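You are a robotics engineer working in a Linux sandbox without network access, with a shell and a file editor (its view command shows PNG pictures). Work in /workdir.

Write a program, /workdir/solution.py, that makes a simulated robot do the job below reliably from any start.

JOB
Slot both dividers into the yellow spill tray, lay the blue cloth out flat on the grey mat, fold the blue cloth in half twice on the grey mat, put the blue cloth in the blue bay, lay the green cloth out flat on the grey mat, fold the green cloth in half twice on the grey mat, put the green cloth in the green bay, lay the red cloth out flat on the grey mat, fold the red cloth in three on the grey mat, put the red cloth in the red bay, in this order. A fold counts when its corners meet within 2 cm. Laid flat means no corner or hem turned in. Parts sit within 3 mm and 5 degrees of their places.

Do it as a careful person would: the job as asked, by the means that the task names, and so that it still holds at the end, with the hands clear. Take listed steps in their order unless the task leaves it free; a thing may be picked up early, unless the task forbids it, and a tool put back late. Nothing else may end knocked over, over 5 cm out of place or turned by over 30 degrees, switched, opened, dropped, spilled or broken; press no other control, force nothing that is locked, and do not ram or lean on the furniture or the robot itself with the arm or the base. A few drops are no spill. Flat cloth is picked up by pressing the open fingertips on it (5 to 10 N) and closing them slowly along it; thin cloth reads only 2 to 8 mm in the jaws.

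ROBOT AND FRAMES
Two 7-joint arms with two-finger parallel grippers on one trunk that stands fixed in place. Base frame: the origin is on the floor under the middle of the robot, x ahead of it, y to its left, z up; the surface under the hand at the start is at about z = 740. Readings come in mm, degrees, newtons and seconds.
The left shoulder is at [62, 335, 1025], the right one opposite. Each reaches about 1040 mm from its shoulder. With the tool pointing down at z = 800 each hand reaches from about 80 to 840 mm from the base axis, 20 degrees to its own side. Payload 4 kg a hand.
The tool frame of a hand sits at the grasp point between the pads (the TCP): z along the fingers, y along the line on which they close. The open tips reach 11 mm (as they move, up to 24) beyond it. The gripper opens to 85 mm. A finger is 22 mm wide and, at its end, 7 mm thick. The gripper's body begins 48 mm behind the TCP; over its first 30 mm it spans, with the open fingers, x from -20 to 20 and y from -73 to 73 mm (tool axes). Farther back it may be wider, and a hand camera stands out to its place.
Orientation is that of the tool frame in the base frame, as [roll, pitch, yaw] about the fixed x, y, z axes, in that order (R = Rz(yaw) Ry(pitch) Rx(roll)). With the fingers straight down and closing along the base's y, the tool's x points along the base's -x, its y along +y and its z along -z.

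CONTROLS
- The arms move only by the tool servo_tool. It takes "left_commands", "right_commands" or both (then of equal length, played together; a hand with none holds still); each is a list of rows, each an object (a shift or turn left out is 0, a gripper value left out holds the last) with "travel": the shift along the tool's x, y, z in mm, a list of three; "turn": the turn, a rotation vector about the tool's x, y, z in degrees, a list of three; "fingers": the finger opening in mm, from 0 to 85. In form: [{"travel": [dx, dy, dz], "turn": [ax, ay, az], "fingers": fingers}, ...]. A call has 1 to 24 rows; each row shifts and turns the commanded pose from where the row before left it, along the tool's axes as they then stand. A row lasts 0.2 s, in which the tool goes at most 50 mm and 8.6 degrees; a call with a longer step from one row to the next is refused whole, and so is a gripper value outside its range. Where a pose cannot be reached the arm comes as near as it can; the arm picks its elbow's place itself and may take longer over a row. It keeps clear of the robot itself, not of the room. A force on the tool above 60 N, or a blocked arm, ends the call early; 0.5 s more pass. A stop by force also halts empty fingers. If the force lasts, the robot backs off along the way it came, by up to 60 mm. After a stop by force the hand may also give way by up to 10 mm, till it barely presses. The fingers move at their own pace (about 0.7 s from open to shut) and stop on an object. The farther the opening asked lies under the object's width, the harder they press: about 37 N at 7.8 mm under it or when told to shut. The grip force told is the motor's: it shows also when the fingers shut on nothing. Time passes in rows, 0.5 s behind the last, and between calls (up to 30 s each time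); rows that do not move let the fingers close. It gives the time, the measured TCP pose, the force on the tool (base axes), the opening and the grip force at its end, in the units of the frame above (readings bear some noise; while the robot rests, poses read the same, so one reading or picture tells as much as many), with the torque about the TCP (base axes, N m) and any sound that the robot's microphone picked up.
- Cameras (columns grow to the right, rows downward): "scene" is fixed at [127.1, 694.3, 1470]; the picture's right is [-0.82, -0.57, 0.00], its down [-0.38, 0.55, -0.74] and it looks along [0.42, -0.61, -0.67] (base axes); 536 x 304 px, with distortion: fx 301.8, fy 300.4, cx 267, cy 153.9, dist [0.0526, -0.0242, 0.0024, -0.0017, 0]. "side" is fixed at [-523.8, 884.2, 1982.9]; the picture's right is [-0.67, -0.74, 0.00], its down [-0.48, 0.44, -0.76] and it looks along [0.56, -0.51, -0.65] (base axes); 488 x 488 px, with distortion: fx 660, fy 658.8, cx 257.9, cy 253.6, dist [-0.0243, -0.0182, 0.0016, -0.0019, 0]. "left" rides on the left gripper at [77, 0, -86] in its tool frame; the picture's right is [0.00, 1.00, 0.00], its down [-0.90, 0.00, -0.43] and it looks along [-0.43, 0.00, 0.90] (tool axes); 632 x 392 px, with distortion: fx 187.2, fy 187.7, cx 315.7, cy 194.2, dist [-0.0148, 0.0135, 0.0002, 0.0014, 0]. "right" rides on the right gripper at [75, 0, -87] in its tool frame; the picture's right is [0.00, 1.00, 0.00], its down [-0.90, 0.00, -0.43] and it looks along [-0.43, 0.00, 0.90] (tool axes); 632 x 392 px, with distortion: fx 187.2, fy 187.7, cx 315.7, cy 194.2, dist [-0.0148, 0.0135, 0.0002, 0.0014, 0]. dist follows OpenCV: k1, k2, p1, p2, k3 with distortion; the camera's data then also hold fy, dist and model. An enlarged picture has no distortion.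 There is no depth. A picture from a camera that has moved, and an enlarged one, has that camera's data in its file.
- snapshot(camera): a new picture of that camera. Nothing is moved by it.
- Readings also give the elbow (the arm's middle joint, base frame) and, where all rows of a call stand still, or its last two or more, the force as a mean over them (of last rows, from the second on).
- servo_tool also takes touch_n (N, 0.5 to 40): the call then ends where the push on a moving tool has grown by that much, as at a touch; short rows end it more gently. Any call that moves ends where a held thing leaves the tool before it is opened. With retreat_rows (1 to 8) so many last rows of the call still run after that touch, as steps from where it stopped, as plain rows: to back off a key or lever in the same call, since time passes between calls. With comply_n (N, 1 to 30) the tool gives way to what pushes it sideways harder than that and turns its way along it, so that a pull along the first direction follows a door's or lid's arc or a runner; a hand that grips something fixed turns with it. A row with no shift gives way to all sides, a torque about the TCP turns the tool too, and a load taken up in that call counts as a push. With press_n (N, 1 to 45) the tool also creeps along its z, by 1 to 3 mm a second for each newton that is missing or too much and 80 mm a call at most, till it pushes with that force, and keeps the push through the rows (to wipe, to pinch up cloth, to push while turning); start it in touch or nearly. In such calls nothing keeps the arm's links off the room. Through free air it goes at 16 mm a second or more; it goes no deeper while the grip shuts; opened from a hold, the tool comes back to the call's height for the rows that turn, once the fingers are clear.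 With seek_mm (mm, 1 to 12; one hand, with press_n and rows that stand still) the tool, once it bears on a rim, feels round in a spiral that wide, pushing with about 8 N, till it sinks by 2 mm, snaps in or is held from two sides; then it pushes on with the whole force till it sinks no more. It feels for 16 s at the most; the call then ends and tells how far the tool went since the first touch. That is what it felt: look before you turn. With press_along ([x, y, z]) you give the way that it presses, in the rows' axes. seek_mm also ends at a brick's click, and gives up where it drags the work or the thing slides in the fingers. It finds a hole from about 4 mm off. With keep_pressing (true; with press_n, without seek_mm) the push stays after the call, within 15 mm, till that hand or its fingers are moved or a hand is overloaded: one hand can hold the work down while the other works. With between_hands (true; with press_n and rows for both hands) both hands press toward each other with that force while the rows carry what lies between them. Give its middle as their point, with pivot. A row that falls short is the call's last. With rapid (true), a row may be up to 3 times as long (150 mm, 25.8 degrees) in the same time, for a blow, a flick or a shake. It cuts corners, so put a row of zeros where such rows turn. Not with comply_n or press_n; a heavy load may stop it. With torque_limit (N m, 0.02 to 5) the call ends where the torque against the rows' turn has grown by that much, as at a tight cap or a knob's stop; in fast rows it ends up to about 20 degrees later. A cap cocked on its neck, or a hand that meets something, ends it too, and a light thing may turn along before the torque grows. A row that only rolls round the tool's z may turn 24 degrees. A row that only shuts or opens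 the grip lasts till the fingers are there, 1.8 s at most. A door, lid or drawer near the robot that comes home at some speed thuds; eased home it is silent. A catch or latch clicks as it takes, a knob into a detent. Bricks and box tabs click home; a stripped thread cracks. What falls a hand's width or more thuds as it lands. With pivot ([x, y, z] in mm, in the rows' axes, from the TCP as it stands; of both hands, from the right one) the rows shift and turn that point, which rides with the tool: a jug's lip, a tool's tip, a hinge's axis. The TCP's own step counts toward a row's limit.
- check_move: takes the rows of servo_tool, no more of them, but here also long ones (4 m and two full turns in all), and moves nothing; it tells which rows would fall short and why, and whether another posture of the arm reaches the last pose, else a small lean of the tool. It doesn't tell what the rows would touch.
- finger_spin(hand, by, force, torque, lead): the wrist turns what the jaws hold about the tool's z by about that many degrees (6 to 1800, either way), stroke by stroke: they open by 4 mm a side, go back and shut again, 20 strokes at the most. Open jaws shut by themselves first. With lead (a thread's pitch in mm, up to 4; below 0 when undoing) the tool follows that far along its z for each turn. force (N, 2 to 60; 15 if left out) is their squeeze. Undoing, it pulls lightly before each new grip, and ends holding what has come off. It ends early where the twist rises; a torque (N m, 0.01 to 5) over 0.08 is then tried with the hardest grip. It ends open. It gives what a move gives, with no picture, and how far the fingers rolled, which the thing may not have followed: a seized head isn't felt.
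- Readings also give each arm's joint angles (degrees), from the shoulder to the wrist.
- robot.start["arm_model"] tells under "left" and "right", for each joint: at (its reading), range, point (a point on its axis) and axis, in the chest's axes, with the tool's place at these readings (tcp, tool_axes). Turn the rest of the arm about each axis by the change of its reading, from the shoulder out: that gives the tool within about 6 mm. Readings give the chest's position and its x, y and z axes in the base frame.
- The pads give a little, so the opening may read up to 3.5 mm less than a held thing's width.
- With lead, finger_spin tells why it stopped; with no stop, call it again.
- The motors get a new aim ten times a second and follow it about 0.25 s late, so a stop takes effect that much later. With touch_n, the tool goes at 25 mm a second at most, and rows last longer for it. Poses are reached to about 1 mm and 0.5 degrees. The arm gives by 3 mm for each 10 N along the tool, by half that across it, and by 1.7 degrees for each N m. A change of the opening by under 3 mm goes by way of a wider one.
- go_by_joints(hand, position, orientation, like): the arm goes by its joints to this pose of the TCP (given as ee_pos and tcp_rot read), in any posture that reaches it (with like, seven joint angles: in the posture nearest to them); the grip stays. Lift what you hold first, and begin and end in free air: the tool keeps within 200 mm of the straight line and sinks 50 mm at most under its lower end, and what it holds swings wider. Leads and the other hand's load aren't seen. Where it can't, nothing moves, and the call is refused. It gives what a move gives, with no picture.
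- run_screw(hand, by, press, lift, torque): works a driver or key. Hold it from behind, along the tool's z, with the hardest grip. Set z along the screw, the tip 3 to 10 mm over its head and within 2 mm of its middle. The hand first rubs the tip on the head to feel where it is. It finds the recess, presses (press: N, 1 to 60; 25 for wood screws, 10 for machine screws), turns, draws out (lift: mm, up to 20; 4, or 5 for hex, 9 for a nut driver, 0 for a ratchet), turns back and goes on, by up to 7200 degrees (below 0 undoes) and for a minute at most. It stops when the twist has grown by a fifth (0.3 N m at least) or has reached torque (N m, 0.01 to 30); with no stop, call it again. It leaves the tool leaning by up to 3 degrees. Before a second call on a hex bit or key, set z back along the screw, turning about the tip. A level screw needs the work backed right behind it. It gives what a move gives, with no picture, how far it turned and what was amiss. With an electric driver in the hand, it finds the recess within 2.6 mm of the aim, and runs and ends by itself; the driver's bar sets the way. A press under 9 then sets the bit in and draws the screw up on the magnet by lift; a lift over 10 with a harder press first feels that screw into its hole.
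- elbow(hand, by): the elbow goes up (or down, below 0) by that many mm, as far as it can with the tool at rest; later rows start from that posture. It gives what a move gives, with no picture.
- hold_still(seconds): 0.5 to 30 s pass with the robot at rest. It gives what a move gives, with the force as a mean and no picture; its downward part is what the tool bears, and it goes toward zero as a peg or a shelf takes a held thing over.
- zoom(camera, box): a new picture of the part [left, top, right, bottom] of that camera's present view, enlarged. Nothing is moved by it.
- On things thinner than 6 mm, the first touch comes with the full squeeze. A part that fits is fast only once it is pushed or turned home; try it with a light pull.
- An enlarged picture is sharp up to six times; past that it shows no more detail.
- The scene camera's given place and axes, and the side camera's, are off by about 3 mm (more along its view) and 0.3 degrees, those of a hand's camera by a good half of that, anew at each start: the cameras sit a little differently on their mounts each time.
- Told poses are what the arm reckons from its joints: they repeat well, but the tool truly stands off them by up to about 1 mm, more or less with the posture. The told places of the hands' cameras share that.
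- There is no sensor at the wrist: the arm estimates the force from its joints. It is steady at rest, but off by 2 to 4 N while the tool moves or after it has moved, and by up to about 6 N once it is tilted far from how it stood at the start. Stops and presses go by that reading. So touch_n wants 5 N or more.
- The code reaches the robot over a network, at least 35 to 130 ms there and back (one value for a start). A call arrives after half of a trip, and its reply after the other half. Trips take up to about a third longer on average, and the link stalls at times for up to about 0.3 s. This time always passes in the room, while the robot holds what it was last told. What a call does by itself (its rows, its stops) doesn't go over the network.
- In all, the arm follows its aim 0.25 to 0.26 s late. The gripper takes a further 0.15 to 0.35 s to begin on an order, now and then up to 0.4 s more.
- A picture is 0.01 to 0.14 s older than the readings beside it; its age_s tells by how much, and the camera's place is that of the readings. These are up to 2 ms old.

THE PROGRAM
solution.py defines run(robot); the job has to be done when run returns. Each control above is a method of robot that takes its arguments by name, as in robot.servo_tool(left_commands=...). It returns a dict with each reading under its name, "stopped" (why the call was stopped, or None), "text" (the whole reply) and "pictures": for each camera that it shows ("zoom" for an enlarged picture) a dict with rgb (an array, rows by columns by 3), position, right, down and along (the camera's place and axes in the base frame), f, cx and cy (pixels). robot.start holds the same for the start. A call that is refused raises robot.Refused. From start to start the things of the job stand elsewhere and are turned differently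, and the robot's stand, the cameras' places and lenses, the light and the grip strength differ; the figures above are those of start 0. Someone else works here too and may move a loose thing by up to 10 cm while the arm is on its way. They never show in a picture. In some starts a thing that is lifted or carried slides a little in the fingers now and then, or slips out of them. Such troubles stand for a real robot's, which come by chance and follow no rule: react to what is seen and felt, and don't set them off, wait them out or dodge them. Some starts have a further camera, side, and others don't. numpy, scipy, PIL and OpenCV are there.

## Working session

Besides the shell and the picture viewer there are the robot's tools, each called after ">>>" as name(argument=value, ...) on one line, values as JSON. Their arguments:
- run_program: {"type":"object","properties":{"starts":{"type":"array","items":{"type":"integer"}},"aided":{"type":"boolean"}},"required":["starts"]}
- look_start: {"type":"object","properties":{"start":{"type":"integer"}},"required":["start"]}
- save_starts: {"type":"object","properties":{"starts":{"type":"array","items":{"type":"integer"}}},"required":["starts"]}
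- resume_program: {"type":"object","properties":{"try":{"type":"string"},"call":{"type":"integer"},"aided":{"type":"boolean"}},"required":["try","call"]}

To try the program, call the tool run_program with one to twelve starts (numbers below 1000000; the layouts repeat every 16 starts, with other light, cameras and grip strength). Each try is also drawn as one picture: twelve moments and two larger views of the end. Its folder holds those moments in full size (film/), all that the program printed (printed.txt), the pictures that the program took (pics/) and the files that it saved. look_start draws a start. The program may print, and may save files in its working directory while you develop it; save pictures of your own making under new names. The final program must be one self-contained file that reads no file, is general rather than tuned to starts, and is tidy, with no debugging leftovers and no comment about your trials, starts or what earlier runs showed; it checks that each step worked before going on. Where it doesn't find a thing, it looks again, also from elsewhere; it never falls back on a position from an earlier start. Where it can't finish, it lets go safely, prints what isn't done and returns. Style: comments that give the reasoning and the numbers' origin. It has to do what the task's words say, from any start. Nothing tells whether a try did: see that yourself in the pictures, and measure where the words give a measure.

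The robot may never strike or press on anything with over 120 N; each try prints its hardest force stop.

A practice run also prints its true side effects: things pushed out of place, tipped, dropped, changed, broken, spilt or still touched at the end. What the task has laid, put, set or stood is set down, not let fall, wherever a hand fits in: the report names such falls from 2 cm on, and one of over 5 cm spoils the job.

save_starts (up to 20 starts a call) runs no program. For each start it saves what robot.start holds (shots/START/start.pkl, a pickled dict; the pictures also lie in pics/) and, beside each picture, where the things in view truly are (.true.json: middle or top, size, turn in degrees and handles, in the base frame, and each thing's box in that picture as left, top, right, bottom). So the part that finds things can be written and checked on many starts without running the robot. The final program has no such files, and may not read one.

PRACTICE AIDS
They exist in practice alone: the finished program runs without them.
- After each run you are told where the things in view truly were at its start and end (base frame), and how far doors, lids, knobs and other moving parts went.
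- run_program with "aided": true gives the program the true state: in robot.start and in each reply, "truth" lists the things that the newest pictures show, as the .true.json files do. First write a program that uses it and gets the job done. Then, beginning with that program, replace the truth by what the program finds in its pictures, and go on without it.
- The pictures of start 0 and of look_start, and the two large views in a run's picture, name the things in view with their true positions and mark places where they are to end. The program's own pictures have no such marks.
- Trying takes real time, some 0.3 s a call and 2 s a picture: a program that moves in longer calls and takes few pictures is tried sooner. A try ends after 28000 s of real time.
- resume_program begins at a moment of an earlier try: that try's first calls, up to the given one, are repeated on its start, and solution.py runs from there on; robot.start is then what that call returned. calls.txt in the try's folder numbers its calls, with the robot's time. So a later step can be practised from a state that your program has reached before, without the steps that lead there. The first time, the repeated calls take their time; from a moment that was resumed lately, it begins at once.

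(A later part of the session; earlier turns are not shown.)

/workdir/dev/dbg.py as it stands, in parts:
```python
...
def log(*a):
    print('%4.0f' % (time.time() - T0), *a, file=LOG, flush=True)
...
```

>>> run_program(starts=[0,1,2,3,4,5,6,7,8,9,10,11], aided=true)

```text
start 0: the program ran to its end; ended at 116 s after 47 calls; force stops 0; side effects: none; picture: runs/043_start0/film.png
truly, at the start (base frame, mm): long divider middle [787.0, -132.0, 760.0], turned -90.0 degrees; short divider middle [673.0, -217.0, 765.0], turned -84.0 degrees; blue cloth middle [387.0, 435.0, 757.0], its own corners [[378.0, 500.0, 741.0], [314.0, 404.0, 743.0], [398.0, 325.0, 743.0], [471.0, 517.0, 741.0]], 36% lying open; grey mat top [425.0, 60.0, 741.0], turned -90.0 degrees; blue bay top [369.0, -222.0, 744.0], turned -90.0 degrees; green cloth middle [704.0, 400.0, 755.0], its own corners [[713.0, 438.0, 741.0], [775.0, 392.0, 741.0], [700.0, 462.0, 773.0], [620.0, 463.0, 741.0]], 26% lying open; green bay top [540.0, -222.0, 744.0], turned -90.0 degrees; red cloth middle [686.0, 115.0, 758.0], its own corners [[669.0, 129.0, 741.0], [765.0, 20.0, 742.0], [666.0, 57.0, 781.0], [664.0, 231.0, 742.0]], 27% lying open; red bay top [455.0, -374.0, 744.0], turned -90.0 degrees; spill tray middle [455.0, -290.0, 757.0], turned -90.0 degrees; divider stand middle [694.0, -214.0, 748.0], turned -84.0 degrees
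truly, at the end (base frame, mm): long divider middle [787.0, -132.0, 760.0], turned -90.0 degrees; short divider middle [673.0, -217.0, 765.0], turned -84.0 degrees; blue cloth middle [413.0, 132.0, 746.0], its own corners [[471.0, 185.0, 744.0], [472.0, 201.0, 744.0], [472.0, 197.0, 757.0], [471.0, 186.0, 742.0]], 27% lying open; grey mat top [425.0, 60.0, 741.0], turned -90.0 degrees; blue bay top [369.0, -222.0, 744.0], turned -90.0 degrees; green cloth middle [704.0, 400.0, 755.0], its own corners [[713.0, 438.0, 741.0], [775.0, 392.0, 741.0], [700.0, 462.0, 773.0], [620.0, 463.0, 741.0]], 26% lying open; green bay top [540.0, -222.0, 744.0], turned -90.0 degrees; red cloth middle [686.0, 115.0, 758.0], its own corners [[669.0, 129.0, 741.0], [765.0, 20.0, 742.0], [666.0, 57.0, 781.0], [664.0, 231.0, 742.0]], 27% lying open; red bay top [455.0, -374.0, 744.0], turned -90.0 degrees

start 1: the program ran to its end; ended at 157 s after 73 calls; force stops 0; side effects: none; picture: runs/043_start1/film.png
truly, at the start (base frame, mm): long divider middle [771.0, -281.0, 765.0], turned -108.0 degrees; short divider middle [729.0, -267.0, 765.0], turned -108.0 degrees; blue cloth middle [445.0, 393.0, 754.0], its own corners [[407.0, 454.0, 741.0], [381.0, 362.0, 741.0], [520.0, 265.0, 746.0], [518.0, 496.0, 741.0]], 48% lying open; grey mat top [475.0, 10.0, 741.0], turned -90.0 degrees; blue bay top [419.0, -272.0, 744.0], turned -90.0 degrees; green cloth middle [697.0, 333.0, 754.0], its own corners [[696.0, 364.0, 741.0], [770.0, 334.0, 741.0], [719.0, 409.0, 769.0], [597.0, 367.0, 741.0]], 27% lying open; green bay top [590.0, -272.0, 744.0], turned -90.0 degrees; red cloth middle [757.0, 106.0, 757.0], its own corners [[735.0, 132.0, 741.0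], [772.0, -6.0, 742.0], [715.0, 162.0, 759.0], [721.0, 220.0, 741.0]], 23% lying open; red bay top [505.0, -424.0, 744.0], turned -90.0 degrees; spill tray middle [505.0, -340.0, 757.0], turned -90.0 degrees; divider stand middle [750.0, -274.0, 748.0], turned -108.0 degrees
truly, at the end (base frame, mm): long divider middle [771.0, -281.0, 765.0], turned -108.0 degrees; short divider middle [729.0, -267.0, 765.0], turned -108.0 degrees; blue cloth middle [413.0, -278.0, 751.0], its own corners [[469.0, -211.0, 746.0], [453.0, -223.0, 747.0], [479.0, -217.0, 749.0], [457.0, -208.0, 755.0]], 26% lying open; grey mat top [475.0, 10.0, 741.0], turned -90.0 degrees; blue bay top [419.0, -272.0, 744.0], turned -90.0 degrees; green cloth middle [697.0, 333.0, 754.0], its own corners [[696.0, 364.0, 741.0], [770.0, 334.0, 741.0], [719.0, 409.0, 769.0], [597.0, 367.0, 741.0]], 27% lying open; green bay top [590.0, -272.0, 744.0], turned -90.0 degrees; red cloth middle [757.0, 106.0, 757.0], its own corners [[735.0, 132.0, 741.0], [772.0, -6.0, 742.0], [715.0, 162.0, 759.0], [721.0, 220.0, 741.0]], 23% lying open; red bay top [505.0, -424.0, 744.0], turned -90.0 degrees; spill tray middle [505.0, -340.0, 757.0], turned -90.0 degrees

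start 2: the program ran to its end; ended at 143 s after 58 calls; force stops 0; side effects: none; picture: runs/043_start2/film.png
truly, at the start (base frame, mm): long divider middle [758.0, -299.0, 765.0], turned -95.0 degrees; short divider middle [714.0, -295.0, 765.0], turned -95.0 degrees; blue cloth middle [423.0, 335.0, 757.0], its own corners [[426.0, 369.0, 742.0], [373.0, 296.0, 741.0], [430.0, 255.0, 741.0], [505.0, 408.0, 742.0]], 26% lying open; grey mat top [475.0, -40.0, 741.0], turned -90.0 degrees; blue bay top [419.0, -322.0, 744.0], turned -90.0 degrees; green cloth middle [791.0, 272.0, 755.0], its own corners [[807.0, 308.0, 741.0], [870.0, 258.0, 741.0], [794.0, 340.0, 770.0], [675.0, 303.0, 741.0]], 26% lying open; green bay top [590.0, -322.0, 744.0], turned -90.0 degrees; red cloth middle [712.0, 9.0, 757.0], its own corners [[698.0, 31.0, 741.0], [723.0, -98.0, 742.0], [687.0, 24.0, 774.0], [672.0, 127.0, 741.0]], 25% lying open; red bay top [505.0, -474.0, 744.0], turned -90.0 degrees; spill tray middle [505.0, -390.0, 757.0], turned -90.0 degrees; divider stand middle [736.0, -297.0, 748.0], turned -95.0 degrees
truly, at the end (base frame, mm): long divider middle [758.0, -299.0, 765.0], turned -95.0 degrees; short divider middle [714.0, -295.0, 765.0], turned -95.0 degrees; blue cloth middle [415.0, -321.0, 752.0], its own corners [[456.0, -251.0, 746.0], [372.0, -318.0, 748.0], [463.0, -244.0, 755.0], [483.0, -269.0, 746.0]], 25% lying open; grey mat top [475.0, -40.0, 741.0], turned -90.0 degrees; blue bay top [419.0, -322.0, 744.0], turned -90.0 degrees; green cloth middle [791.0, 272.0, 755.0], its own corners [[807.0, 308.0, 741.0], [870.0, 258.0, 741.0], [794.0, 340.0, 770.0], [675.0, 303.0, 741.0]], 26% lying open; green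 bay top [590.0, -322.0, 744.0], turned -90.0 degrees; red cloth middle [712.0, 9.0, 757.0], its own corners [[698.0, 31.0, 741.0], [723.0, -98.0, 742.0], [687.0, 24.0, 774.0], [672.0, 127.0, 741.0]], 25% lying open; red bay top [505.0, -474.0, 744.0], turned -90.0 degrees; spill tray middle [505.0, -390.0, 757.0], turned -90.0 degrees; divider stand middle [736.0, -297.0, 748.0], turned -95.0 degrees

start 3: the program ran to its end; ended at 173 s after 75 calls; force stops 0; side effects: none; picture: runs/043_start3/film.png
truly, at the start (base frame, mm): long divider middle [781.0, -309.0, 765.0], turned -108.0 degrees; short divider middle [739.0, -296.0, 765.0], turned -108.0 degrees; blue cloth middle [442.0, 313.0, 757.0], its own corners [[404.0, 375.0, 741.0], [380.0, 275.0, 741.0], [542.0, 212.0, 741.0], [488.0, 426.0, 741.0]], 43% lying open; grey mat top [475.0, 10.0, 741.0], turned -90.0 degrees; blue bay top [419.0, -272.0, 744.0], turned -90.0 degrees; green cloth middle [723.0, 342.0, 758.0], its own corners [[736.0, 378.0, 741.0], [780.0, 289.0, 760.0], [753.0, 373.0, 789.0], [622.0, 386.0, 741.0]], 25% lying open; green bay top [590.0, -272.0, 744.0], turned -90.0 degrees; red cloth middle [721.0, 88.0, 759.0], its own corners [[682.0, 117.0, 741.0], [738.0, -8.0, 742.0], [687.0, 78.0, 785.0], [667.0, 195.0, 741.0]], 24% lying open; red bay top [505.0, -424.0, 744.0], turned -90.0 degrees; spill tray middle [505.0, -340.0, 757.0], turned -90.0 degrees; divider stand middle [760.0, -302.0, 748.0], turned -108.0 degrees
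truly, at the end (base frame, mm): long divider middle [781.0, -309.0, 765.0], turned -108.0 degrees; short divider middle [739.0, -296.0, 765.0], turned -108.0 degrees; blue cloth middle [417.0, -282.0, 751.0], its own corners [[471.0, -203.0, 748.0], [486.0, -233.0, 751.0], [486.0, -229.0, 746.0], [378.0, -325.0, 768.0]], 25% lying open; grey mat top [475.0, 10.0, 741.0], turned -90.0 degrees; blue bay top [419.0, -272.0, 744.0], turned -90.0 degrees; green cloth middle [723.0, 342.0, 758.0], its own corners [[736.0, 378.0, 741.0], [780.0, 289.0, 760.0], [753.0, 373.0, 789.0], [622.0, 386.0, 741.0]], 25% lying open; green bay top [590.0, -272.0, 744.0], turned -90.0 degrees; red cloth middle [721.0, 88.0, 759.0], its own corners [[682.0, 117.0, 741.0], [738.0, -8.0, 742.0], [687.0, 78.0, 785.0], [667.0, 195.0, 741.0]], 24% lying open; red bay top [505.0, -424.0, 744.0], turned -90.0 degrees; spill tray middle [505.0, -340.0, 757.0], turned -90.0 degrees

start 4: the program ran to its end; ended at 173 s after 76 calls; force stops 0; side effects: none; picture: runs/043_start4/film.png
truly, at the start (base frame, mm): long divider middle [751.0, -164.0, 760.0], turned -78.0 degrees; short divider middle [623.0, -165.0, 765.0], turned -87.0 degrees; blue cloth middle [387.0, 436.0, 759.0], its own corners [[368.0, 489.0, 741.0], [326.0, 406.0, 741.0], [416.0, 316.0, 742.0], [457.0, 512.0, 741.0]], 38% lying open; grey mat top [375.0, 110.0, 741.0], turned -90.0 degrees; blue bay top [319.0, -172.0, 744.0], turned -90.0 degrees; green cloth middle [664.0, 370.0, 756.0], its own corners [[679.0, 399.0, 741.0], [723.0, 331.0, 751.0], [671.0, 432.0, 776.0], [573.0, 435.0, 741.0]], 25% lying open; green bay top [490.0, -172.0, 744.0], turned -90.0 degrees; red cloth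 middle [610.0, 176.0, 758.0], its own corners [[587.0, 196.0, 741.0], [643.0, 82.0, 742.0], [571.0, 225.0, 768.0], [570.0, 296.0, 741.0]], 23% lying open; red bay top [405.0, -324.0, 744.0], turned -90.0 degrees; spill tray middle [405.0, -240.0, 757.0], turned -90.0 degrees; divider stand middle [644.0, -164.0, 748.0], turned -87.0 degrees
truly, at the end (base frame, mm): long divider middle [751.0, -164.0, 760.0], turned -78.0 degrees; short divider middle [623.0, -165.0, 765.0], turned -87.0 degrees; blue cloth middle [318.0, -177.0, 750.0], its own corners [[373.0, -109.0, 747.0], [374.0, -109.0, 745.0], [368.0, -118.0, 754.0], [367.0, -122.0, 748.0]], 25% lying open; grey mat top [375.0, 110.0, 741.0], turned -90.0 degrees; blue bay top [319.0, -172.0, 744.0], turned -90.0 degrees; green cloth middle [664.0, 370.0, 756.0], its own corners [[679.0, 399.0, 741.0], [723.0, 331.0, 751.0], [671.0, 432.0, 776.0], [573.0, 435.0, 741.0]], 25% lying open; green bay top [490.0, -172.0, 744.0], turned -90.0 degrees; red cloth middle [610.0, 176.0, 758.0], its own corners [[587.0, 196.0, 741.0], [643.0, 82.0, 742.0], [571.0, 225.0, 768.0], [570.0, 296.0, 741.0]], 23% lying open; red bay top [405.0, -324.0, 744.0], turned -90.0 degrees; spill tray middle [405.0, -240.0, 757.0], turned -90.0 degrees

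start 5: the program ran to its end; ended at 154 s after 61 calls; force stops 0; side effects: none; picture: runs/043_start5/film.png
truly, at the start (base frame, mm): long divider middle [889.0, -279.0, 760.0], turned -86.0 degrees; short divider middle [727.0, -247.0, 765.0], turned -96.0 degrees; blue cloth middle [448.0, 350.0, 755.0], its own corners [[412.0, 415.0, 741.0], [390.0, 321.0, 747.0], [525.0, 230.0, 744.0], [513.0, 457.0, 741.0]], 46% lying open; grey mat top [475.0, 10.0, 741.0], turned -90.0 degrees; blue bay top [419.0, -272.0, 744.0], turned -90.0 degrees; green cloth middle [686.0, 363.0, 754.0], its own corners [[691.0, 402.0, 741.0], [774.0, 373.0, 755.0], [682.0, 422.0, 763.0], [573.0, 361.0, 741.0]], 29% lying open; green bay top [590.0, -272.0, 744.0], turned -90.0 degrees; red cloth middle [800.0, 99.0, 760.0], its own corners [[771.0, 132.0, 741.0], [794.0, -2.0, 742.0], [762.0, 104.0, 780.0], [789.0, 221.0, 741.0]], 26% lying open; red bay top [505.0, -424.0, 744.0], turned -90.0 degrees; spill tray middle [505.0, -340.0, 757.0], turned -90.0 degrees
truly, at the end (base frame, mm): long divider middle [889.0, -279.0, 760.0], turned -86.0 degrees; short divider middle [727.0, -247.0, 765.0], turned -96.0 degrees; blue cloth middle [422.0, -283.0, 752.0], its own corners [[484.0, -234.0, 746.0], [473.0, -218.0, 758.0], [475.0, -216.0, 769.0], [478.0, -237.0, 745.0]], 23% lying open; grey mat top [475.0, 10.0, 741.0], turned -90.0 degrees; blue bay top [419.0, -272.0, 744.0], turned -90.0 degrees; green cloth middle [686.0, 363.0, 754.0], its own corners [[691.0, 402.0, 741.0], [774.0, 373.0, 755.0], [682.0, 422.0, 763.0], [573.0, 361.0, 741.0]], 29% lying open; green bay top [590.0, -272.0, 744.0], turned -90.0 degrees; red cloth middle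 [800.0, 99.0, 760.0], its own corners [[771.0, 132.0, 741.0], [794.0, -2.0, 742.0], [762.0, 104.0, 780.0], [789.0, 221.0, 741.0]], 26% lying open; red bay top [505.0, -424.0, 744.0], turned -90.0 degrees; spill tray middle [505.0, -340.0, 757.0], turned -90.0 degrees

start 6: the program ran to its end; ended at 126 s after 47 calls; force stops 0; side effects: none; picture: runs/043_start6/film.png
truly, at the start (base frame, mm): long divider middle [815.0, -217.0, 760.0], turned 76.0 degrees; short divider middle [688.0, -235.0, 765.0], turned -99.0 degrees; blue cloth middle [427.0, 450.0, 756.0], its own corners [[401.0, 524.0, 741.0], [378.0, 414.0, 742.0], [456.0, 378.0, 741.0], [508.0, 543.0, 741.0]], 41% lying open; grey mat top [425.0, 60.0, 741.0], turned -90.0 degrees; blue bay top [369.0, -222.0, 744.0], turned -90.0 degrees; green cloth middle [748.0, 392.0, 756.0], its own corners [[770.0, 428.0, 741.0], [806.0, 362.0, 741.0], [759.0, 455.0, 753.0], [674.0, 470.0, 743.0]], 25% lying open; green bay top [540.0, -222.0, 744.0], turned -90.0 degrees; red cloth middle [665.0, 98.0, 760.0], its own corners [[645.0, 123.0, 741.0], [683.0, -16.0, 742.0], [630.0, 66.0, 780.0], [627.0, 209.0, 741.0]], 24% lying open; red bay top [455.0, -374.0, 744.0], turned -90.0 degrees; spill tray middle [455.0, -290.0, 757.0], turned -90.0 degrees; divider stand middle [710.0, -238.0, 748.0], turned -99.0 degrees
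truly, at the end (base frame, mm): long divider middle [815.0, -217.0, 760.0], turned 76.0 degrees; short divider middle [688.0, -235.0, 765.0], turned -99.0 degrees; blue cloth middle [425.0, 75.0, 744.0], its own corners [[304.0, 205.0, 758.0], [548.0, 188.0, 754.0], [548.0, -54.0, 742.0], [297.0, -34.0, 742.0]], 93% lying open; grey mat top [425.0, 60.0, 741.0], turned -90.0 degrees; blue bay top [369.0, -222.0, 744.0], turned -90.0 degrees; green cloth middle [748.0, 392.0, 756.0], its own corners [[770.0, 428.0, 741.0], [806.0, 362.0, 741.0], [759.0, 455.0, 753.0], [674.0, 470.0, 743.0]], 25% lying open; green bay top [540.0, -222.0, 744.0], turned -90.0 degrees; red cloth middle [665.0, 98.0, 760.0], its own corners [[645.0, 123.0, 741.0], [683.0, -16.0, 742.0], [630.0, 66.0, 780.0], [627.0, 209.0, 741.0]], 24% lying open; red bay top [455.0, -374.0, 744.0], turned -90.0 degrees; spill tray middle [455.0, -290.0, 757.0], turned -90.0 degrees; divider stand middle [710.0, -238.0, 748.0], turned -99.0 degrees

start 7: the program ran to its end; ended at 103 s after 48 calls; force stops 0; side effects: none; picture: runs/043_start7/film.png
truly, at the start (base frame, mm): long divider middle [881.0, -241.0, 760.0], turned 80.0 degrees; short divider middle [724.0, -126.0, 765.0], turned -86.0 degrees; blue cloth middle [455.0, 403.0, 757.0], its own corners [[444.0, 458.0, 741.0], [390.0, 398.0, 741.0], [539.0, 298.0, 745.0], [518.0, 499.0, 741.0]], 40% lying open; grey mat top [475.0, 60.0, 741.0], turned -90.0 degrees; blue bay top [419.0, -222.0, 744.0], turned -90.0 degrees; green cloth middle [759.0, 383.0, 755.0], its own corners [[775.0, 418.0, 741.0], [828.0, 354.0, 742.0], [755.0, 443.0, 758.0], [678.0, 458.0, 741.0]], 27% lying open; green bay top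 [590.0, -222.0, 744.0], turned -90.0 degrees; red cloth middle [701.0, 118.0, 759.0], its own corners [[677.0, 153.0, 741.0], [714.0, 22.0, 742.0], [657.0, 110.0, 798.0], [666.0, 237.0, 741.0]], 24% lying open; red bay top [505.0, -374.0, 744.0], turned -90.0 degrees; spill tray middle [505.0, -290.0, 757.0], turned -90.0 degrees; divider stand middle [746.0, -125.0, 748.0], turned -86.0 degrees
truly, at the end (base frame, mm): long divider middle [881.0, -241.0, 760.0], turned 80.0 degrees; short divider middle [724.0, -126.0, 765.0], turned -86.0 degrees; blue cloth middle [486.0, 52.0, 744.0], its own corners [[364.0, -78.0, 748.0], [364.0, 176.0, 742.0], [600.0, 176.0, 742.0], [601.0, -67.0, 755.0]], 94% lying open; grey mat top [475.0, 60.0, 741.0], turned -90.0 degrees; blue bay top [419.0, -222.0, 744.0], turned -90.0 degrees; green cloth middle [759.0, 383.0, 755.0], its own corners [[775.0, 418.0, 741.0], [828.0, 354.0, 742.0], [755.0, 443.0, 758.0], [678.0, 458.0, 741.0]], 27% lying open; green bay top [590.0, -222.0, 744.0], turned -90.0 degrees; red cloth middle [701.0, 118.0, 759.0], its own corners [[677.0, 153.0, 741.0], [714.0, 22.0, 742.0], [657.0, 110.0, 798.0], [666.0, 237.0, 741.0]], 24% lying open; red bay top [505.0, -374.0, 744.0], turned -90.0 degrees; spill tray middle [505.0, -290.0, 757.0], turned -90.0 degrees; divider stand middle [746.0, -125.0, 748.0], turned -86.0 degrees

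start 8: the program ran to its end; ended at 162 s after 73 calls; force stops 0; side effects: none; picture: runs/043_start8/film.png
truly, at the start (base frame, mm): long divider middle [867.0, -302.0, 760.0], turned 117.0 degrees; short divider middle [728.0, -270.0, 765.0], turned -90.0 degrees; blue cloth middle [464.0, 319.0, 754.0], its own corners [[418.0, 371.0, 741.0], [403.0, 271.0, 741.0], [574.0, 222.0, 743.0], [501.0, 440.0, 741.0]], 46% lying open; grey mat top [475.0, 10.0, 741.0], turned -90.0 degrees; blue bay top [419.0, -272.0, 744.0], turned -90.0 degrees; green cloth middle [715.0, 356.0, 756.0], its own corners [[714.0, 389.0, 741.0], [785.0, 344.0, 742.0], [725.0, 414.0, 762.0], [626.0, 407.0, 741.0]], 24% lying open; green bay top [590.0, -272.0, 744.0], turned -90.0 degrees; red cloth middle [723.0, 132.0, 756.0], its own corners [[710.0, 146.0, 741.0], [756.0, 5.0, 742.0], [667.0, 162.0, 746.0], [709.0, 250.0, 746.0]], 25% lying open; red bay top [505.0, -424.0, 744.0], turned -90.0 degrees; spill tray middle [505.0, -340.0, 757.0], turned -90.0 degrees; divider stand middle [750.0, -270.0, 748.0], turned -90.0 degrees
truly, at the end (base frame, mm): long divider middle [867.0, -302.0, 760.0], turned 117.0 degrees; short divider middle [728.0, -270.0, 765.0], turned -90.0 degrees; blue cloth middle [415.0, -285.0, 751.0], its own corners [[473.0, -207.0, 749.0], [473.0, -222.0, 750.0], [474.0, -219.0, 745.0], [383.0, -319.0, 781.0]], 25% lying open; grey mat top [475.0, 10.0, 741.0], turned -90.0 degrees; blue bay top [419.0, -272.0, 744.0], turned -90.0 degrees; green cloth middle [715.0, 356.0, 756.0], its own corners [[714.0, 389.0, 741.0], [785.0, 344.0, 742.0], [725.0, 414.0, 762.0], [626.0, 407.0, 741.0]], 24% lying open; green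 bay top [590.0, -272.0, 744.0], turned -90.0 degrees; red cloth middle [723.0, 132.0, 756.0], its own corners [[710.0, 146.0, 741.0], [756.0, 5.0, 742.0], [667.0, 162.0, 746.0], [709.0, 250.0, 746.0]], 25% lying open; red bay top [505.0, -424.0, 744.0], turned -90.0 degrees; spill tray middle [505.0, -340.0, 757.0], turned -90.0 degrees

start 9: the program ran to its end; ended at 130 s after 61 calls; force stops 0; side effects: blue cloth is still touched; picture: runs/043_start9/film.png
truly, at the start (base frame, mm): long divider middle [811.0, -153.0, 760.0], turned -128.0 degrees; short divider middle [691.0, -164.0, 765.0], turned -94.0 degrees; blue cloth middle [404.0, 391.0, 756.0], its own corners [[366.0, 468.0, 741.0], [356.0, 356.0, 741.0], [481.0, 275.0, 745.0], [495.0, 463.0, 741.0]], 41% lying open; grey mat top [425.0, 110.0, 741.0], turned -90.0 degrees; blue bay top [369.0, -172.0, 744.0], turned -90.0 degrees; green cloth middle [737.0, 438.0, 753.0], its own corners [[755.0, 484.0, 741.0], [806.0, 422.0, 742.0], [733.0, 502.0, 758.0], [650.0, 500.0, 741.0]], 25% lying open; green bay top [540.0, -172.0, 744.0], turned -90.0 degrees; red cloth middle [704.0, 178.0, 758.0], its own corners [[666.0, 199.0, 741.0], [727.0, 85.0, 742.0], [679.0, 218.0, 764.0], [662.0, 293.0, 741.0]], 24% lying open; red bay top [455.0, -324.0, 744.0], turned -90.0 degrees; spill tray middle [455.0, -240.0, 757.0], turned -90.0 degrees; divider stand middle [713.0, -166.0, 748.0], turned -94.0 degrees
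truly, at the end (base frame, mm): long divider middle [811.0, -153.0, 760.0], turned -128.0 degrees; short divider middle [691.0, -164.0, 765.0], turned -94.0 degrees; blue cloth middle [734.0, -246.0, 923.0], its own corners [[744.0, -222.0, 786.0], [743.0, -299.0, 972.0], [645.0, -220.0, 996.0], [768.0, -221.0, 789.0]], 12% lying open; grey mat top [425.0, 110.0, 741.0], turned -90.0 degrees; blue bay top [369.0, -172.0, 744.0], turned -90.0 degrees; green cloth middle [737.0, 438.0, 753.0], its own corners [[755.0, 484.0, 741.0], [806.0, 422.0, 742.0], [733.0, 502.0, 758.0], [650.0, 500.0, 741.0]], 25% lying open; green bay top [540.0, -172.0, 744.0], turned -90.0 degrees; red cloth middle [704.0, 178.0, 758.0], its own corners [[666.0, 199.0, 741.0], [727.0, 85.0, 742.0], [679.0, 218.0, 764.0], [662.0, 293.0, 741.0]], 24% lying open; red bay top [455.0, -324.0, 744.0], turned -90.0 degrees; divider stand middle [713.0, -166.0, 748.0], turned -94.0 degrees; spill tray middle [455.0, -240.0, 757.0], turned -90.0 degrees

start 10: the program ran to its end; ended at 183 s after 77 calls; force stops 0; side effects: none; picture: runs/043_start10/film.png
truly, at the start (base frame, mm): long divider middle [810.0, -235.0, 760.0], turned 65.0 degrees; short divider middle [683.0, -199.0, 765.0], turned -108.0 degrees; blue cloth middle [423.0, 327.0, 755.0], its own corners [[380.0, 354.0, 741.0], [396.0, 276.0, 741.0], [541.0, 249.0, 748.0], [447.0, 450.0, 741.0]], 44% lying open; grey mat top [425.0, 10.0, 741.0], turned -90.0 degrees; blue bay top [369.0, -272.0, 744.0], turned -90.0 degrees; green cloth middle [690.0, 276.0, 753.0], its own corners [[700.0, 311.0, 741.0], [766.0, 276.0, 741.0], [673.0, 338.0, 767.0], [601.0, 334.0, 741.0]], 27% lying open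; green bay top [540.0, -272.0, 744.0], turned -90.0 degrees; red cloth middle [713.0, 50.0, 757.0], its own corners [[702.0, 63.0, 741.0], [756.0, -73.0, 742.0], [654.0, 48.0, 761.0], [694.0, 153.0, 741.0]], 25% lying open; red bay top [455.0, -424.0, 744.0], turned -90.0 degrees; spill tray middle [455.0, -340.0, 757.0], turned -90.0 degrees; divider stand middle [704.0, -206.0, 748.0], turned -108.0 degrees
truly, at the end (base frame, mm): long divider middle [810.0, -235.0, 760.0], turned 65.0 degrees; short divider middle [683.0, -199.0, 765.0], turned -108.0 degrees; blue cloth middle [370.0, -274.0, 751.0], its own corners [[435.0, -221.0, 750.0], [424.0, -221.0, 745.0], [429.0, -240.0, 764.0], [425.0, -210.0, 757.0]], 24% lying open; grey mat top [425.0, 10.0, 741.0], turned -90.0 degrees; blue bay top [369.0, -272.0, 744.0], turned -90.0 degrees; green cloth middle [690.0, 276.0, 753.0], its own corners [[700.0, 311.0, 741.0], [766.0, 276.0, 741.0], [673.0, 338.0, 767.0], [601.0, 334.0, 741.0]], 27% lying open; green bay top [540.0, -272.0, 744.0], turned -90.0 degrees; red cloth middle [713.0, 50.0, 757.0], its own corners [[702.0, 63.0, 741.0], [756.0, -73.0, 742.0], [654.0, 48.0, 761.0], [694.0, 153.0, 741.0]], 25% lying open; red bay top [455.0, -424.0, 744.0], turned -90.0 degrees; spill tray middle [455.0, -340.0, 757.0], turned -90.0 degrees

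start 11: the program ran to its end; ended at 199 s after 86 calls; force stops 0; side effects: none; picture: runs/043_start11/film.png
truly, at the start (base frame, mm): long divider middle [826.0, -270.0, 760.0], turned 65.0 degrees; short divider middle [672.0, -232.0, 765.0], turned -95.0 degrees; blue cloth middle [407.0, 258.0, 760.0], its own corners [[386.0, 313.0, 741.0], [324.0, 234.0, 746.0], [409.0, 191.0, 741.0], [453.0, 353.0, 741.0]], 31% lying open; grey mat top [425.0, -40.0, 741.0], turned -90.0 degrees; blue bay top [369.0, -322.0, 744.0], turned -90.0 degrees; green cloth middle [676.0, 305.0, 757.0], its own corners [[665.0, 348.0, 741.0], [744.0, 313.0, 741.0], [706.0, 370.0, 775.0], [554.0, 320.0, 741.0]], 26% lying open; green bay top [540.0, -322.0, 744.0], turned -90.0 degrees; red cloth middle [735.0, -17.0, 759.0], its own corners [[701.0, -2.0, 741.0], [763.0, -130.0, 742.0], [721.0, -29.0, 788.0], [653.0, 47.0, 741.0]], 25% lying open; red bay top [455.0, -474.0, 744.0], turned -90.0 degrees; spill tray middle [455.0, -390.0, 757.0], turned -90.0 degrees; divider stand middle [694.0, -233.0, 748.0], turned -95.0 degrees
truly, at the end (base frame, mm): long divider middle [826.0, -270.0, 760.0], turned 65.0 degrees; short divider middle [672.0, -232.0, 765.0], turned -95.0 degrees; blue cloth middle [422.0, 50.0, 746.0], its own corners [[494.0, 108.0, 758.0], [494.0, 127.0, 741.0], [476.0, 81.0, 742.0], [461.0, 67.0, 744.0]], 32% lying open; grey mat top [425.0, -40.0, 741.0], turned -90.0 degrees; blue bay top [369.0, -322.0, 744.0], turned -90.0 degrees; green cloth middle [676.0, 305.0, 757.0], its own corners [[665.0, 348.0, 741.0], [744.0, 313.0, 741.0], [706.0, 370.0, 775.0], [554.0, 321.0, 741.0]], 26% lying open; green bay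 top [540.0, -322.0, 744.0], turned -90.0 degrees; red cloth middle [735.0, -17.0, 759.0], its own corners [[701.0, -2.0, 741.0], [763.0, -130.0, 742.0], [721.0, -29.0, 788.0], [653.0, 47.0, 741.0]], 25% lying open; red bay top [455.0, -474.0, 744.0], turned -90.0 degrees; spill tray middle [455.0, -390.0, 757.0], turned -90.0 degrees; divider stand middle [694.0, -233.0, 748.0], turned -95.0 degrees
```

```bash
cd /workdir; python3 dev/ops.py runs/043_* | grep -v NOPLAN | cut -c1-200; cat > dev/tagged.py <<'E'
import pickle,glob,sys,re
for d in sys.argv[2:]:
    for n,t in re.findall(r'#(\d+) zoom \w+ (\S+)',open(d+'/log.txt').read()):
        if re.fullmatch(sys.argv[1],t): print(d+'/p%03d.pkl'%int(n))
E
RAW=1 python3 dev/show.py 4 470 $(python3 dev/tagged.py 'ph\d' runs/043_*)
```

```text
== 043_start0 ['116.1']  begin blue  > 0.36;
   lay232 R8L2 2.3,2.3@2,3:22,20 s211 r1.6,1.6 > 1.0 z 1 7 10 14 | 257 253 254 259 m 3 1 2 1;
   foldA R0L0 2.9,2.9 > 0.52 z 4 11 1 1 d 3 4 251 253 | e 260 130;
   foldC R24L3 8.5,3.2 r2.0,2.9 > 0.27 z 3 3 16 1 d 16 3d 19 | e 139 139 !right hand out of reach, approached as f !right hand out of reach, approached as f;
== 043_start1 ['157.3']  begin blue  > 0.48;
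   lay232 R16L2 2.6,2.6@2,3:19,16 s219 r0.0,1.6 > 0.93 z 2 2 8 15 | 250 245 245 258 m 1 3 6 5;
   lay228W R2L2 1.9,5.8@0,3:11,10 r1.6,1.9 > 0.98 z 12 1 9 1 | 252 254 260 256 m 3 9 4 3;
   foldA R0L0 1.9,2.6 > 0.51 z 22 3 8 19 d 13 30 233 240 | e 267 140;
   foldC R3L16 3.5,2.9 r2.6,0.0 > 0.26 z 1 1 2 12 d 28 3d 28 | e 133 139 !right hand out of reach, approached as f;
   stow R9 4.5 > 0.26 z 5 6 8 14 d 27 3d 27 | e 125 135;
== 043_start10 ['182.8']  begin blue  > 0.44;
   lay232 R16L8 2.9,2.3@2,3:19,21 s222 r2.1,1.6 > 0.93 z 1 1 1 12 | 244 230 256 258 m 10 1 2 1;
   lay226W L2R2 2.3,2.3@0,3:20,15 r1.6,1.6 > 0.99 z 11 1 13 12 | 255 253 254 253 m 4 0 2 3;
   foldA R0L0 3.6,4.4 > 0.52 z 9 1 1 20 d 8 17 249 250 | e 261 129;
   foldC R3L16 3.6,2.1 r9.1,2.1 > 0.26 z 8 1 25 5 d 88 3d 90 | e 131 133 !right hand out of reach, approached as f;
   stow R9 7.5 > 0.24 z 9 4 23 16 d 30 3d 31 | e 131 128;
== 043_start11 ['198.8']  begin blue  > 0.31;
   single L0 2.3@3:20 > 0.82;
   lay232 L2R2 2.3,2.3@1,0:19,23 s221 r1.7,1.7 > 1.0 z 11 13 6 1 | 257 255 256 250 m 1 10 1 1;
   lay220W R2L2 2.3,2.0@1,2:17,21 r1.7,2.0 > 0.96 z 3 1 1 20 | 251 250 255 255 m 11 1 6 4;
   lay225W R2L2 2.3,2.3@1,0:10,14 r1.7,1.7 > 0.98 z 11 12 3 1 | 254 254 256 250 m 1 0 2 7;
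   foldA R0L0 2.0,2.3 > 0.49 z 1 15 17 12 d 14 23 235 245 | e 264 130;
   foldC R3L16 2.6,2.6 r9.6,4.3 > 0.32 z 17 0 1 3 d 68 3d 69 | e 153 142 !right hand out of reach, approached as f;
== 043_start2 ['142.4']  begin blue  > 0.26;
   lay232 R2L24 2.4,2.0@2,3:20,20 s217 r2.0,1.5 > 0.97 z 3 15 11 8 | 257 256 256 254 m 1 2 2 1;
   foldA R0L0 2.4,2.0 > 0.53 z 8 16 1 2 d 16 30 240 253 | e 273 143;
   foldC R3L16 3.2,5.2 r3.2,1.5 > 0.26 z 3 5 10 2 d 126 3d 126 | e 138 140;
   stow R9 4.1 > 0.25 z 5 7 14 5 d 121 3d 121 | e 136 134;
== 043_start3 ['173.0']  begin blue  > 0.43;
   lay232 R8L2 2.1,2.5@2,3:17,23 s224 r1.5,1.5 > 0.95 z 3 2 8 12 | 261 251 238 255 m 0 3 5 2;
   lay226W R2L2 2.1,2.5@0,3:20,16 r1.5,1.5 > 1.0 z 5 1 6 11 | 259 253 256 254 m 4 1 1 2;
   foldA R0L0 2.9,2.1 > 0.5 z 18 10 5 1 d 3 4 249 252 | e 264 132;
   foldC R3L16 2.5,6.8 r2.5,1.5 > 0.27 z 6 6 2 16 d 5 18 23 147 | e 133 131 !right hand out of reach, approached as f;
   stow R9 3.6 > 0.25 z 7 10 5 27 d 4 30 34 142 | e 144 139;
== 043_start4 ['172.7']  begin blue  > 0.38;
   lay232 R8L2 3.6,2.3@2,3:22,18 s218 r9.1,1.6 > 0.97 z 3 3 8 13 | 247 255 260 249 m 2 5 2 3;
   lay230W L2R2 2.3,2.3@0,3:16,10 r1.3,1.6 > 0.98 z 6 1 10 11 | 256 259 250 253 m 3 4 1 2;
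   foldA R0L0 2.9,2.9 > 0.49 z 9 3 1 20 d 3 4 253 253 | e 262 132;
   foldC R16L3 4.4,8.3 r2.3,2.3 > 0.24 z 3 1 14 6 d 3 3d 13 | e 125 132;
   stow R3 4.7 > 0.25 z 6 4 13 7 d 15 3d 15 | e 129 136;
== 043_start5 ['153.5']  begin blue  > 0.46;
   lay232 R8L2 2.4,2.4@2,3:20,19 s217 r1.5,1.5 > 0.98 z 1 1 11 12 | 256 258 255 254 m 2 3 4 2;
   foldA R0L0 4.1,6.0 > 0.5 z 3 4 1 1 d 3 4 252 255 | e 261 131;
   foldC R3L16 8.0,2.8 r2.4,1.5 > 0.26 z 3 19 28 1 d 18 3d 33 | e 129 132 !right hand out of reach, approached as f;
   stow R9 5.2 > 0.23 z 5 17 28 4 d 21 3d 32 | e 123 127;
== 043_start6 ['125.8']  begin blue  > 0.41;
   lay327 R24L0 4.5,2.9@2,0:41,27 s244 > 0.42;
   lay187T L0R24 miss@1,0:26,24 > 0.42 !right hand out of reach, approached as f;
   lay327 L8R0 1.9,4.5@0,2:13,20 s295 > 0.47;
   lay185 L2R2 2.4,2.4@1,2:19,23 s187 r1.6,1.6 > 0.93 z 17 13 1 1 | 253 252 242 247 m 4 4 2 2 !TROUBLE time;
== 043_start7 ['102.5']  begin blue  > 0.4;
   lay232 R24L8 2.4,2.4@2,3:24,16 s223 r0.0,1.7 > 0.96 z 4 1 1 15 | 254 256 251 249 m 7 8 2 2;
   lay219W L2R8 1.9,1.7@0,3:18,10 r1.7,0.0 > 0.96 z 9 11 9 6 | 260 244 241 257 m 5 2 1 6;
   lay229W L2R2 1.9,3.1@2,3:16,24 r1.9,0.0 > 0.94 z 7 1 1 14 | 256 240 253 246 m 5 2 4 7 !TROUBLE time;
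== 043_start8 ['161.4']  begin blue  > 0.46;
   lay232 R16L2 2.4,2.4@2,3:18,19 s213 r0.0,1.6 > 0.97 z 3 2 7 15 | 251 251 254 258 m 5 8 5 1;
   lay228W R2L2 2.4,2.4@0,3:15,11 r2.0,2.0 > 1.0 z 8 1 11 1 | 252 257 255 255 m 3 5 0 3;
   foldA R0L0 2.4,4.0 > 0.5 z 20 6 1 11 d 1 12 246 247 | e 263 131;
   foldC R3L16 3.2,2.0 r0.0,9.2 > 0.26 z 7 6 1 22 d 3 8 10 149 | e 138 130 !right hand out of reach, approached as f;
   stow R9 4.4 > 0.25 z 8 9 4 40 d 144 3d 147 | e 129 128;
== 043_start9 ['129.7']  begin blue  > 0.41;
   lay232 R8L2 1.8,2.4@2,3:17,19 s220 r0.0,1.8 > 0.96 z 1 1 4 14 | 254 246 258 255 m 3 0 3 2;
   foldA R0L0 2.4,4.5 > 0.51 z 3 7 7 1 d 3 4 254 256 | e 262 133;
   foldC R16L3 4.5,3.1 r0.0,2.4 > !TROUBLE blue cloth is not to be seen;
```

View /tmp/m.png

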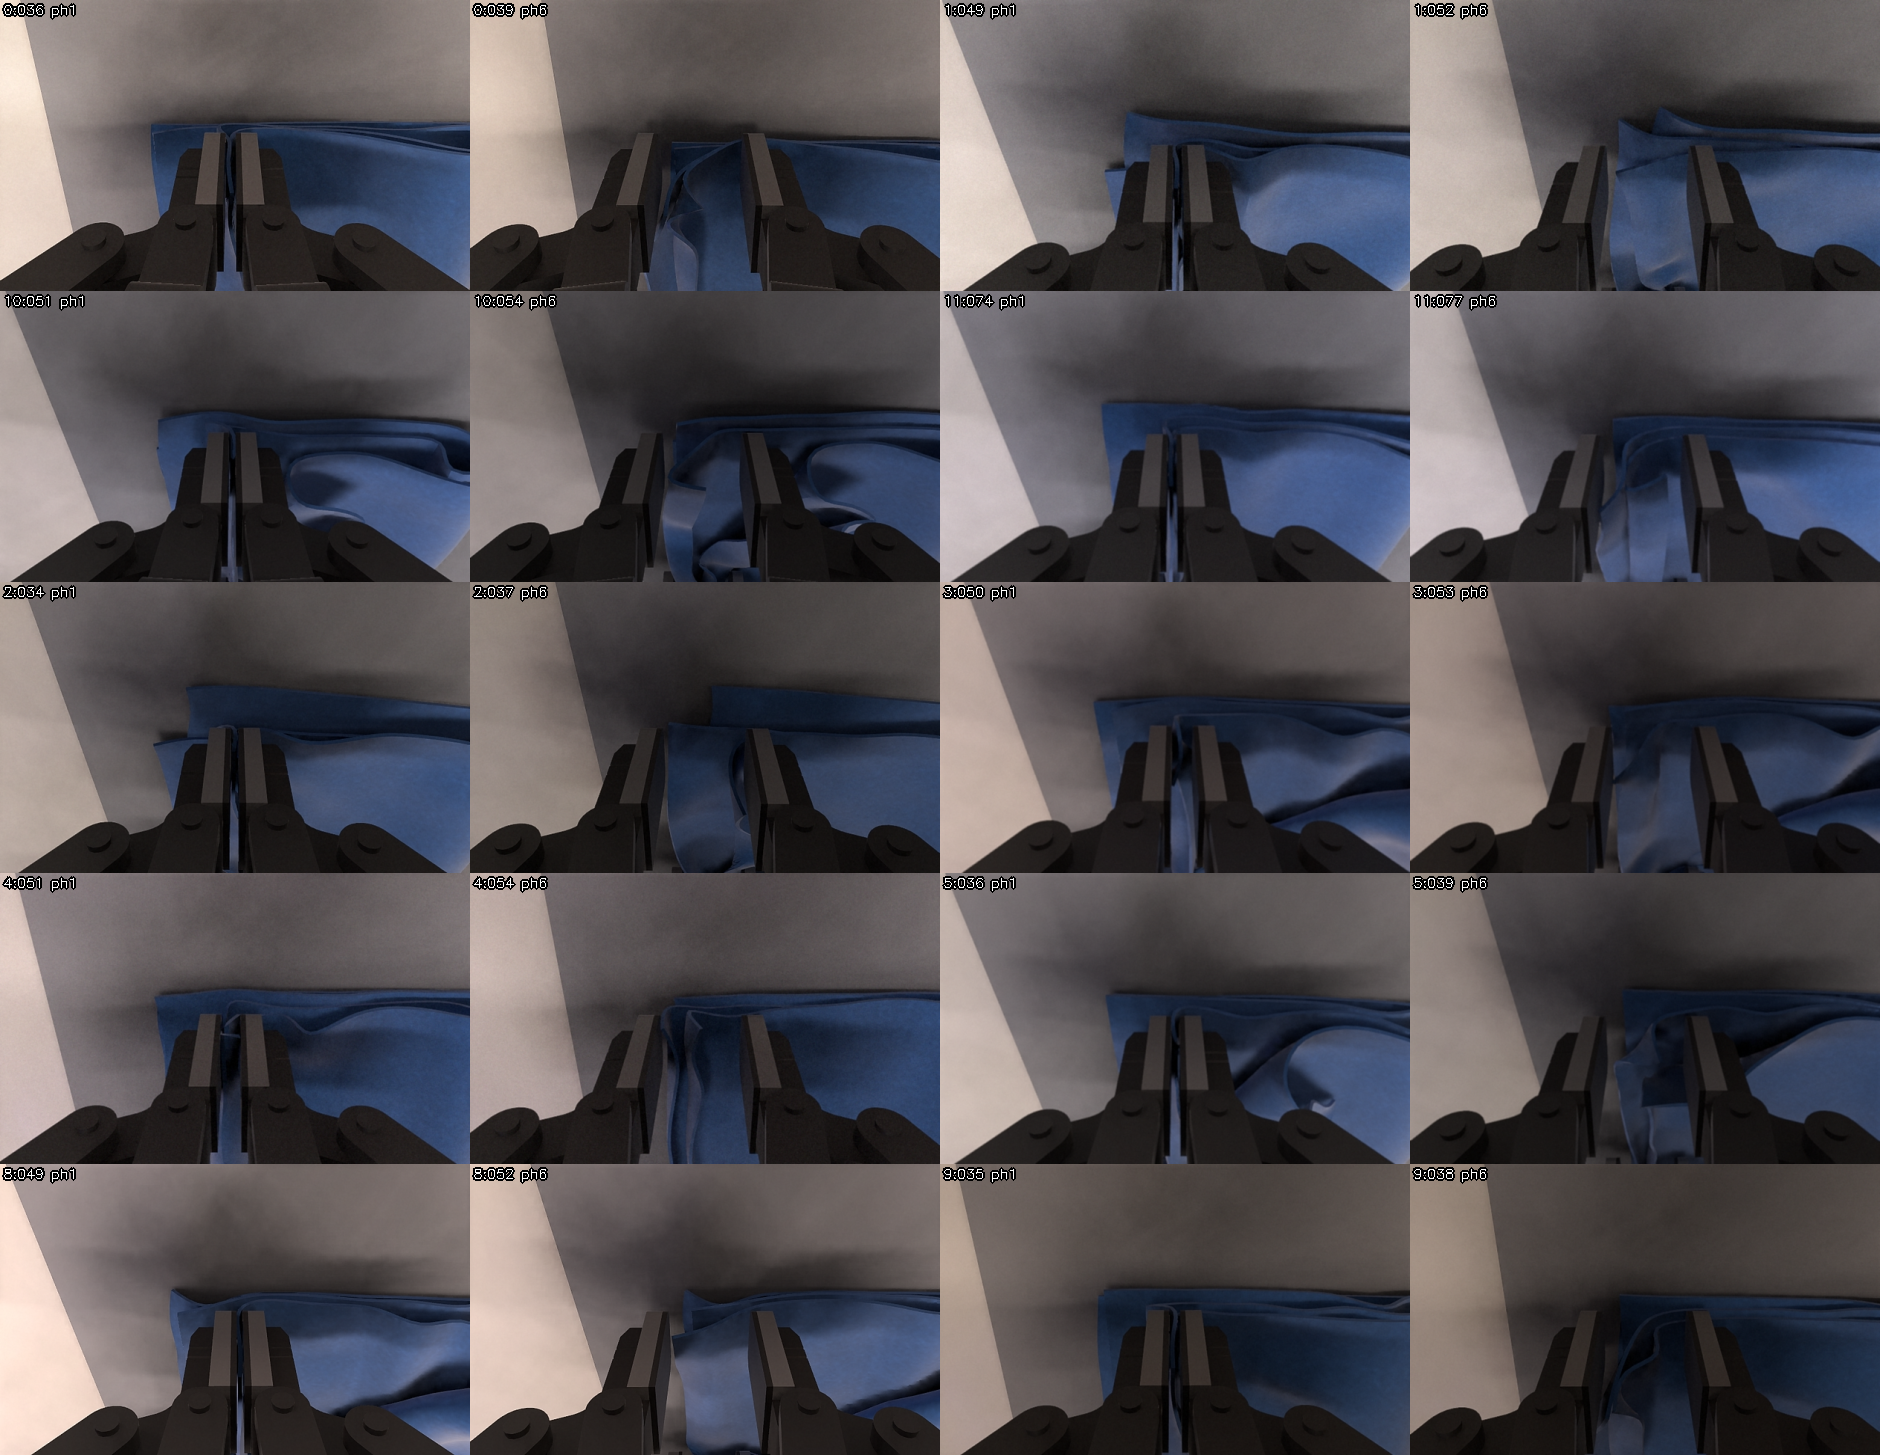

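```bash
cd /workdir; cat > dev/f1.py <<'E'
import sys,re,json,numpy as np
np.set_printoptions(precision=0,suppress=True,linewidth=200)
for d in sys.argv[1:]:
    t=open(d+'/log.txt').read(); B=t.split(' OP ')
    for i,blk in enumerate(B):
        if not blk.startswith('foldA') or 'STATE' not in blk: continue
        K0=np.array(json.loads(re.findall(r'STATE.*(\[\[.*\]\])',' '.join(B[:i]))[-1]),float)-[0,0,741]
        K1=np.array(json.loads(re.findall(r'STATE.*(\[\[.*\]\])',blk)[0]),float)-[0,0,741]
        l=[x for x in blk.split('\n') if 'press_n' in x][0]
        G=sorted([np.array(x.split(),float) for x in re.findall(r'p=\[(.*?)\]',l)],key=lambda p:p[1]); gap=re.findall(r'PINCH (\[.*?\])',blk)
        out=[]
        for g in G:
            idx=np.argsort(np.abs(K0[:,1]-g[1]))[:2]; n,f=idx[np.argsort(K0[idx,0])]
            fix=lambda z:16.25-np.sqrt(max(16.25**2-min(z-1,16)**2,0))
            mid=(K0[n,0]-fix(K0[n,2])+K0[f,0]+fix(K0[f,2]))/2
            out.append('delta %3.0f z0 near %2.0f far %2.0f -> far-near %s z %2.0f %2.0f'%(g[0]-mid,K0[n,2],K0[f,2],(K1[f]-K1[n])[:2],K1[n,2],K1[f,2]))
        print(d[5:].ljust(12),' | '.join(out),*gap)
E
python3 dev/f1.py runs/04[123]_*; RAW=1 python3 dev/show.py 3 600 $(python3 dev/tagged.py side runs/043_start{4,5,1})
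```

```text
041_start0   delta  -0 z0 near 11 far  5 -> far-near [-2.  4.] z  1 12 | delta   2 z0 near 13 far  1 -> far-near [1. 1.] z  1  3 [2.9, 2.0]
041_start10  delta  -6 z0 near  1 far  9 -> far-near [6. 0.] z 11 14 | delta   2 z0 near  1 far  1 -> far-near [ -7. -16.] z  3  3 [2.1, 2.9]
041_start2   delta 105 z0 near  1 far 14 -> far-near [250.   4.] z  3 16 | delta -110 z0 near  1 far 14 -> far-near [250.   4.] z  3 16 [2.4, 3.2]
041_start3   delta   1 z0 near  6 far  2 -> far-near [1. 4.] z  7  9 | delta   2 z0 near 12 far  3 -> far-near [2. 4.] z  1  7 [2.5, 2.1]
041_start5   delta -113 z0 near  5 far 15 -> far-near [247. -12.] z  7 17 | delta 103 z0 near  5 far 15 -> far-near [247. -12.] z  7 17 [4.8, 2.0]
041_start6   delta  -3 z0 near  1 far 15 -> far-near [-9. -8.] z  3 16 | delta  -4 z0 near  1 far 11 -> far-near [38. -2.] z  8 12 [1.9, 2.4]
041_start7   delta  -2 z0 near  1 far  6 -> far-near [-1.  0.] z  6 11 | delta  -3 z0 near  1 far 12 -> far-near [-5. -6.] z  2 14 [1.9, 2.9]
041_start9   delta   2 z0 near  9 far  2 -> far-near [1. 1.] z  4  5 | delta   5 z0 near 16 far  1 -> far-near [0. 2.] z  1  4 [2.4, 4.9]
042_start0   delta   4 z0 near 11 far  7 -> far-near [1. 4.] z  2 12 | delta   3 z0 near 14 far  1 -> far-near [2. 2.] z  1  4 [2.9, 2.9]
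042_start10  delta  -1 z0 near 13 far 13 -> far-near [ -5. -11.] z  1 15 | delta   0 z0 near 12 far 14 -> far-near [ 18. -12.] z  1 15 [2.1, 3.9]
042_start12  delta   4 z0 near  6 far  1 -> far-near [ 2. 11.] z  5  3 | delta   6 z0 near 14 far  1 -> far-near [-20.  10.] z  1  1 [2.0, 3.5]
042_start2   delta   1 z0 near 12 far 11 -> far-near [0. 7.] z  1 21 | delta   3 z0 near  8 far  1 -> far-near [-1. -5.] z  1  5 [2.0, 2.4]
042_start5   delta   5 z0 near  9 far  1 -> far-near [1. 3.] z  4  5 | delta   4 z0 near 13 far  2 -> far-near [1. 3.] z  1  3 [4.3, 2.0]
042_start7   delta  -2 z0 near 14 far 15 -> far-near [-28. -17.] z  1 15 | delta   1 z0 near 12 far  1 -> far-near [ 10. -23.] z  4  1 [1.9, 1.9]
042_start8   delta   2 z0 near 12 far 12 -> far-near [0. 7.] z  1 24 | delta   4 z0 near 11 far  1 -> far-near [ 0. -2.] z  1  8 [5.2, 2.8]
042_start9   delta  -2 z0 near  1 far 13 -> far-near [-2. -7.] z 11 32 | delta   2 z0 near  5 far 13 -> far-near [-9. -2.] z 11 18 [2.8, 2.8]
043_start0   delta   6 z0 near 10 far  7 -> far-near [0. 4.] z  1 11 | delta   6 z0 near 14 far  1 -> far-near [2. 2.] z  1  4 [2.9, 2.9]
043_start1   delta -10 z0 near  1 far 12 -> far-near [12.  6.] z 19 22 | delta   6 z0 near  9 far  1 -> far-near [-27.  12.] z  8  3 [1.9, 2.6]
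043_start10  delta  -2 z0 near 13 far 12 -> far-near [-4. -7.] z  1 20 | delta  -1 z0 near  1 far 11 -> far-near [17.  0.] z  1  9 [3.6, 4.4]
043_start11  delta   3 z0 near 11 far 12 -> far-near [ 3. 14.] z  1 15 | delta   0 z0 near  1 far  3 -> far-near [20. 11.] z 12 17 [2.0, 2.3]
043_start2   delta  -2 z0 near 11 far 15 -> far-near [ 1. 16.] z  1 16 | delta   5 z0 near  8 far  3 -> far-near [-27.  14.] z  2  8 [2.4, 2.0]
043_start3   delta  -0 z0 near 11 far  5 -> far-near [ 0. -3.] z  1 18 | delta  -0 z0 near  6 far  1 -> far-near [ 2. -4.] z  5 10 [2.9, 2.1]
043_start4   delta  -4 z0 near 10 far 11 -> far-near [-3.  0.] z  1 20 | delta   1 z0 near  1 far  6 -> far-near [-1.  4.] z  3  9 [2.9, 2.9]
043_start5   delta   2 z0 near 11 far  1 -> far-near [1. 3.] z  1  4 | delta   2 z0 near 12 far  1 -> far-near [2. 4.] z  1  3 [4.1, 6.0]
043_start8   delta  -3 z0 near  1 far  8 -> far-near [11. -4.] z 11 20 | delta   6 z0 near 11 far  1 -> far-near [-1. -1.] z  1  6 [2.4, 4.0]
043_start9   delta   7 z0 near  4 far  1 -> far-near [2. 2.] z  7  7 | delta   5 z0 near 14 far  1 -> far-near [2. 3.] z  1  3 [2.4, 4.5]
```

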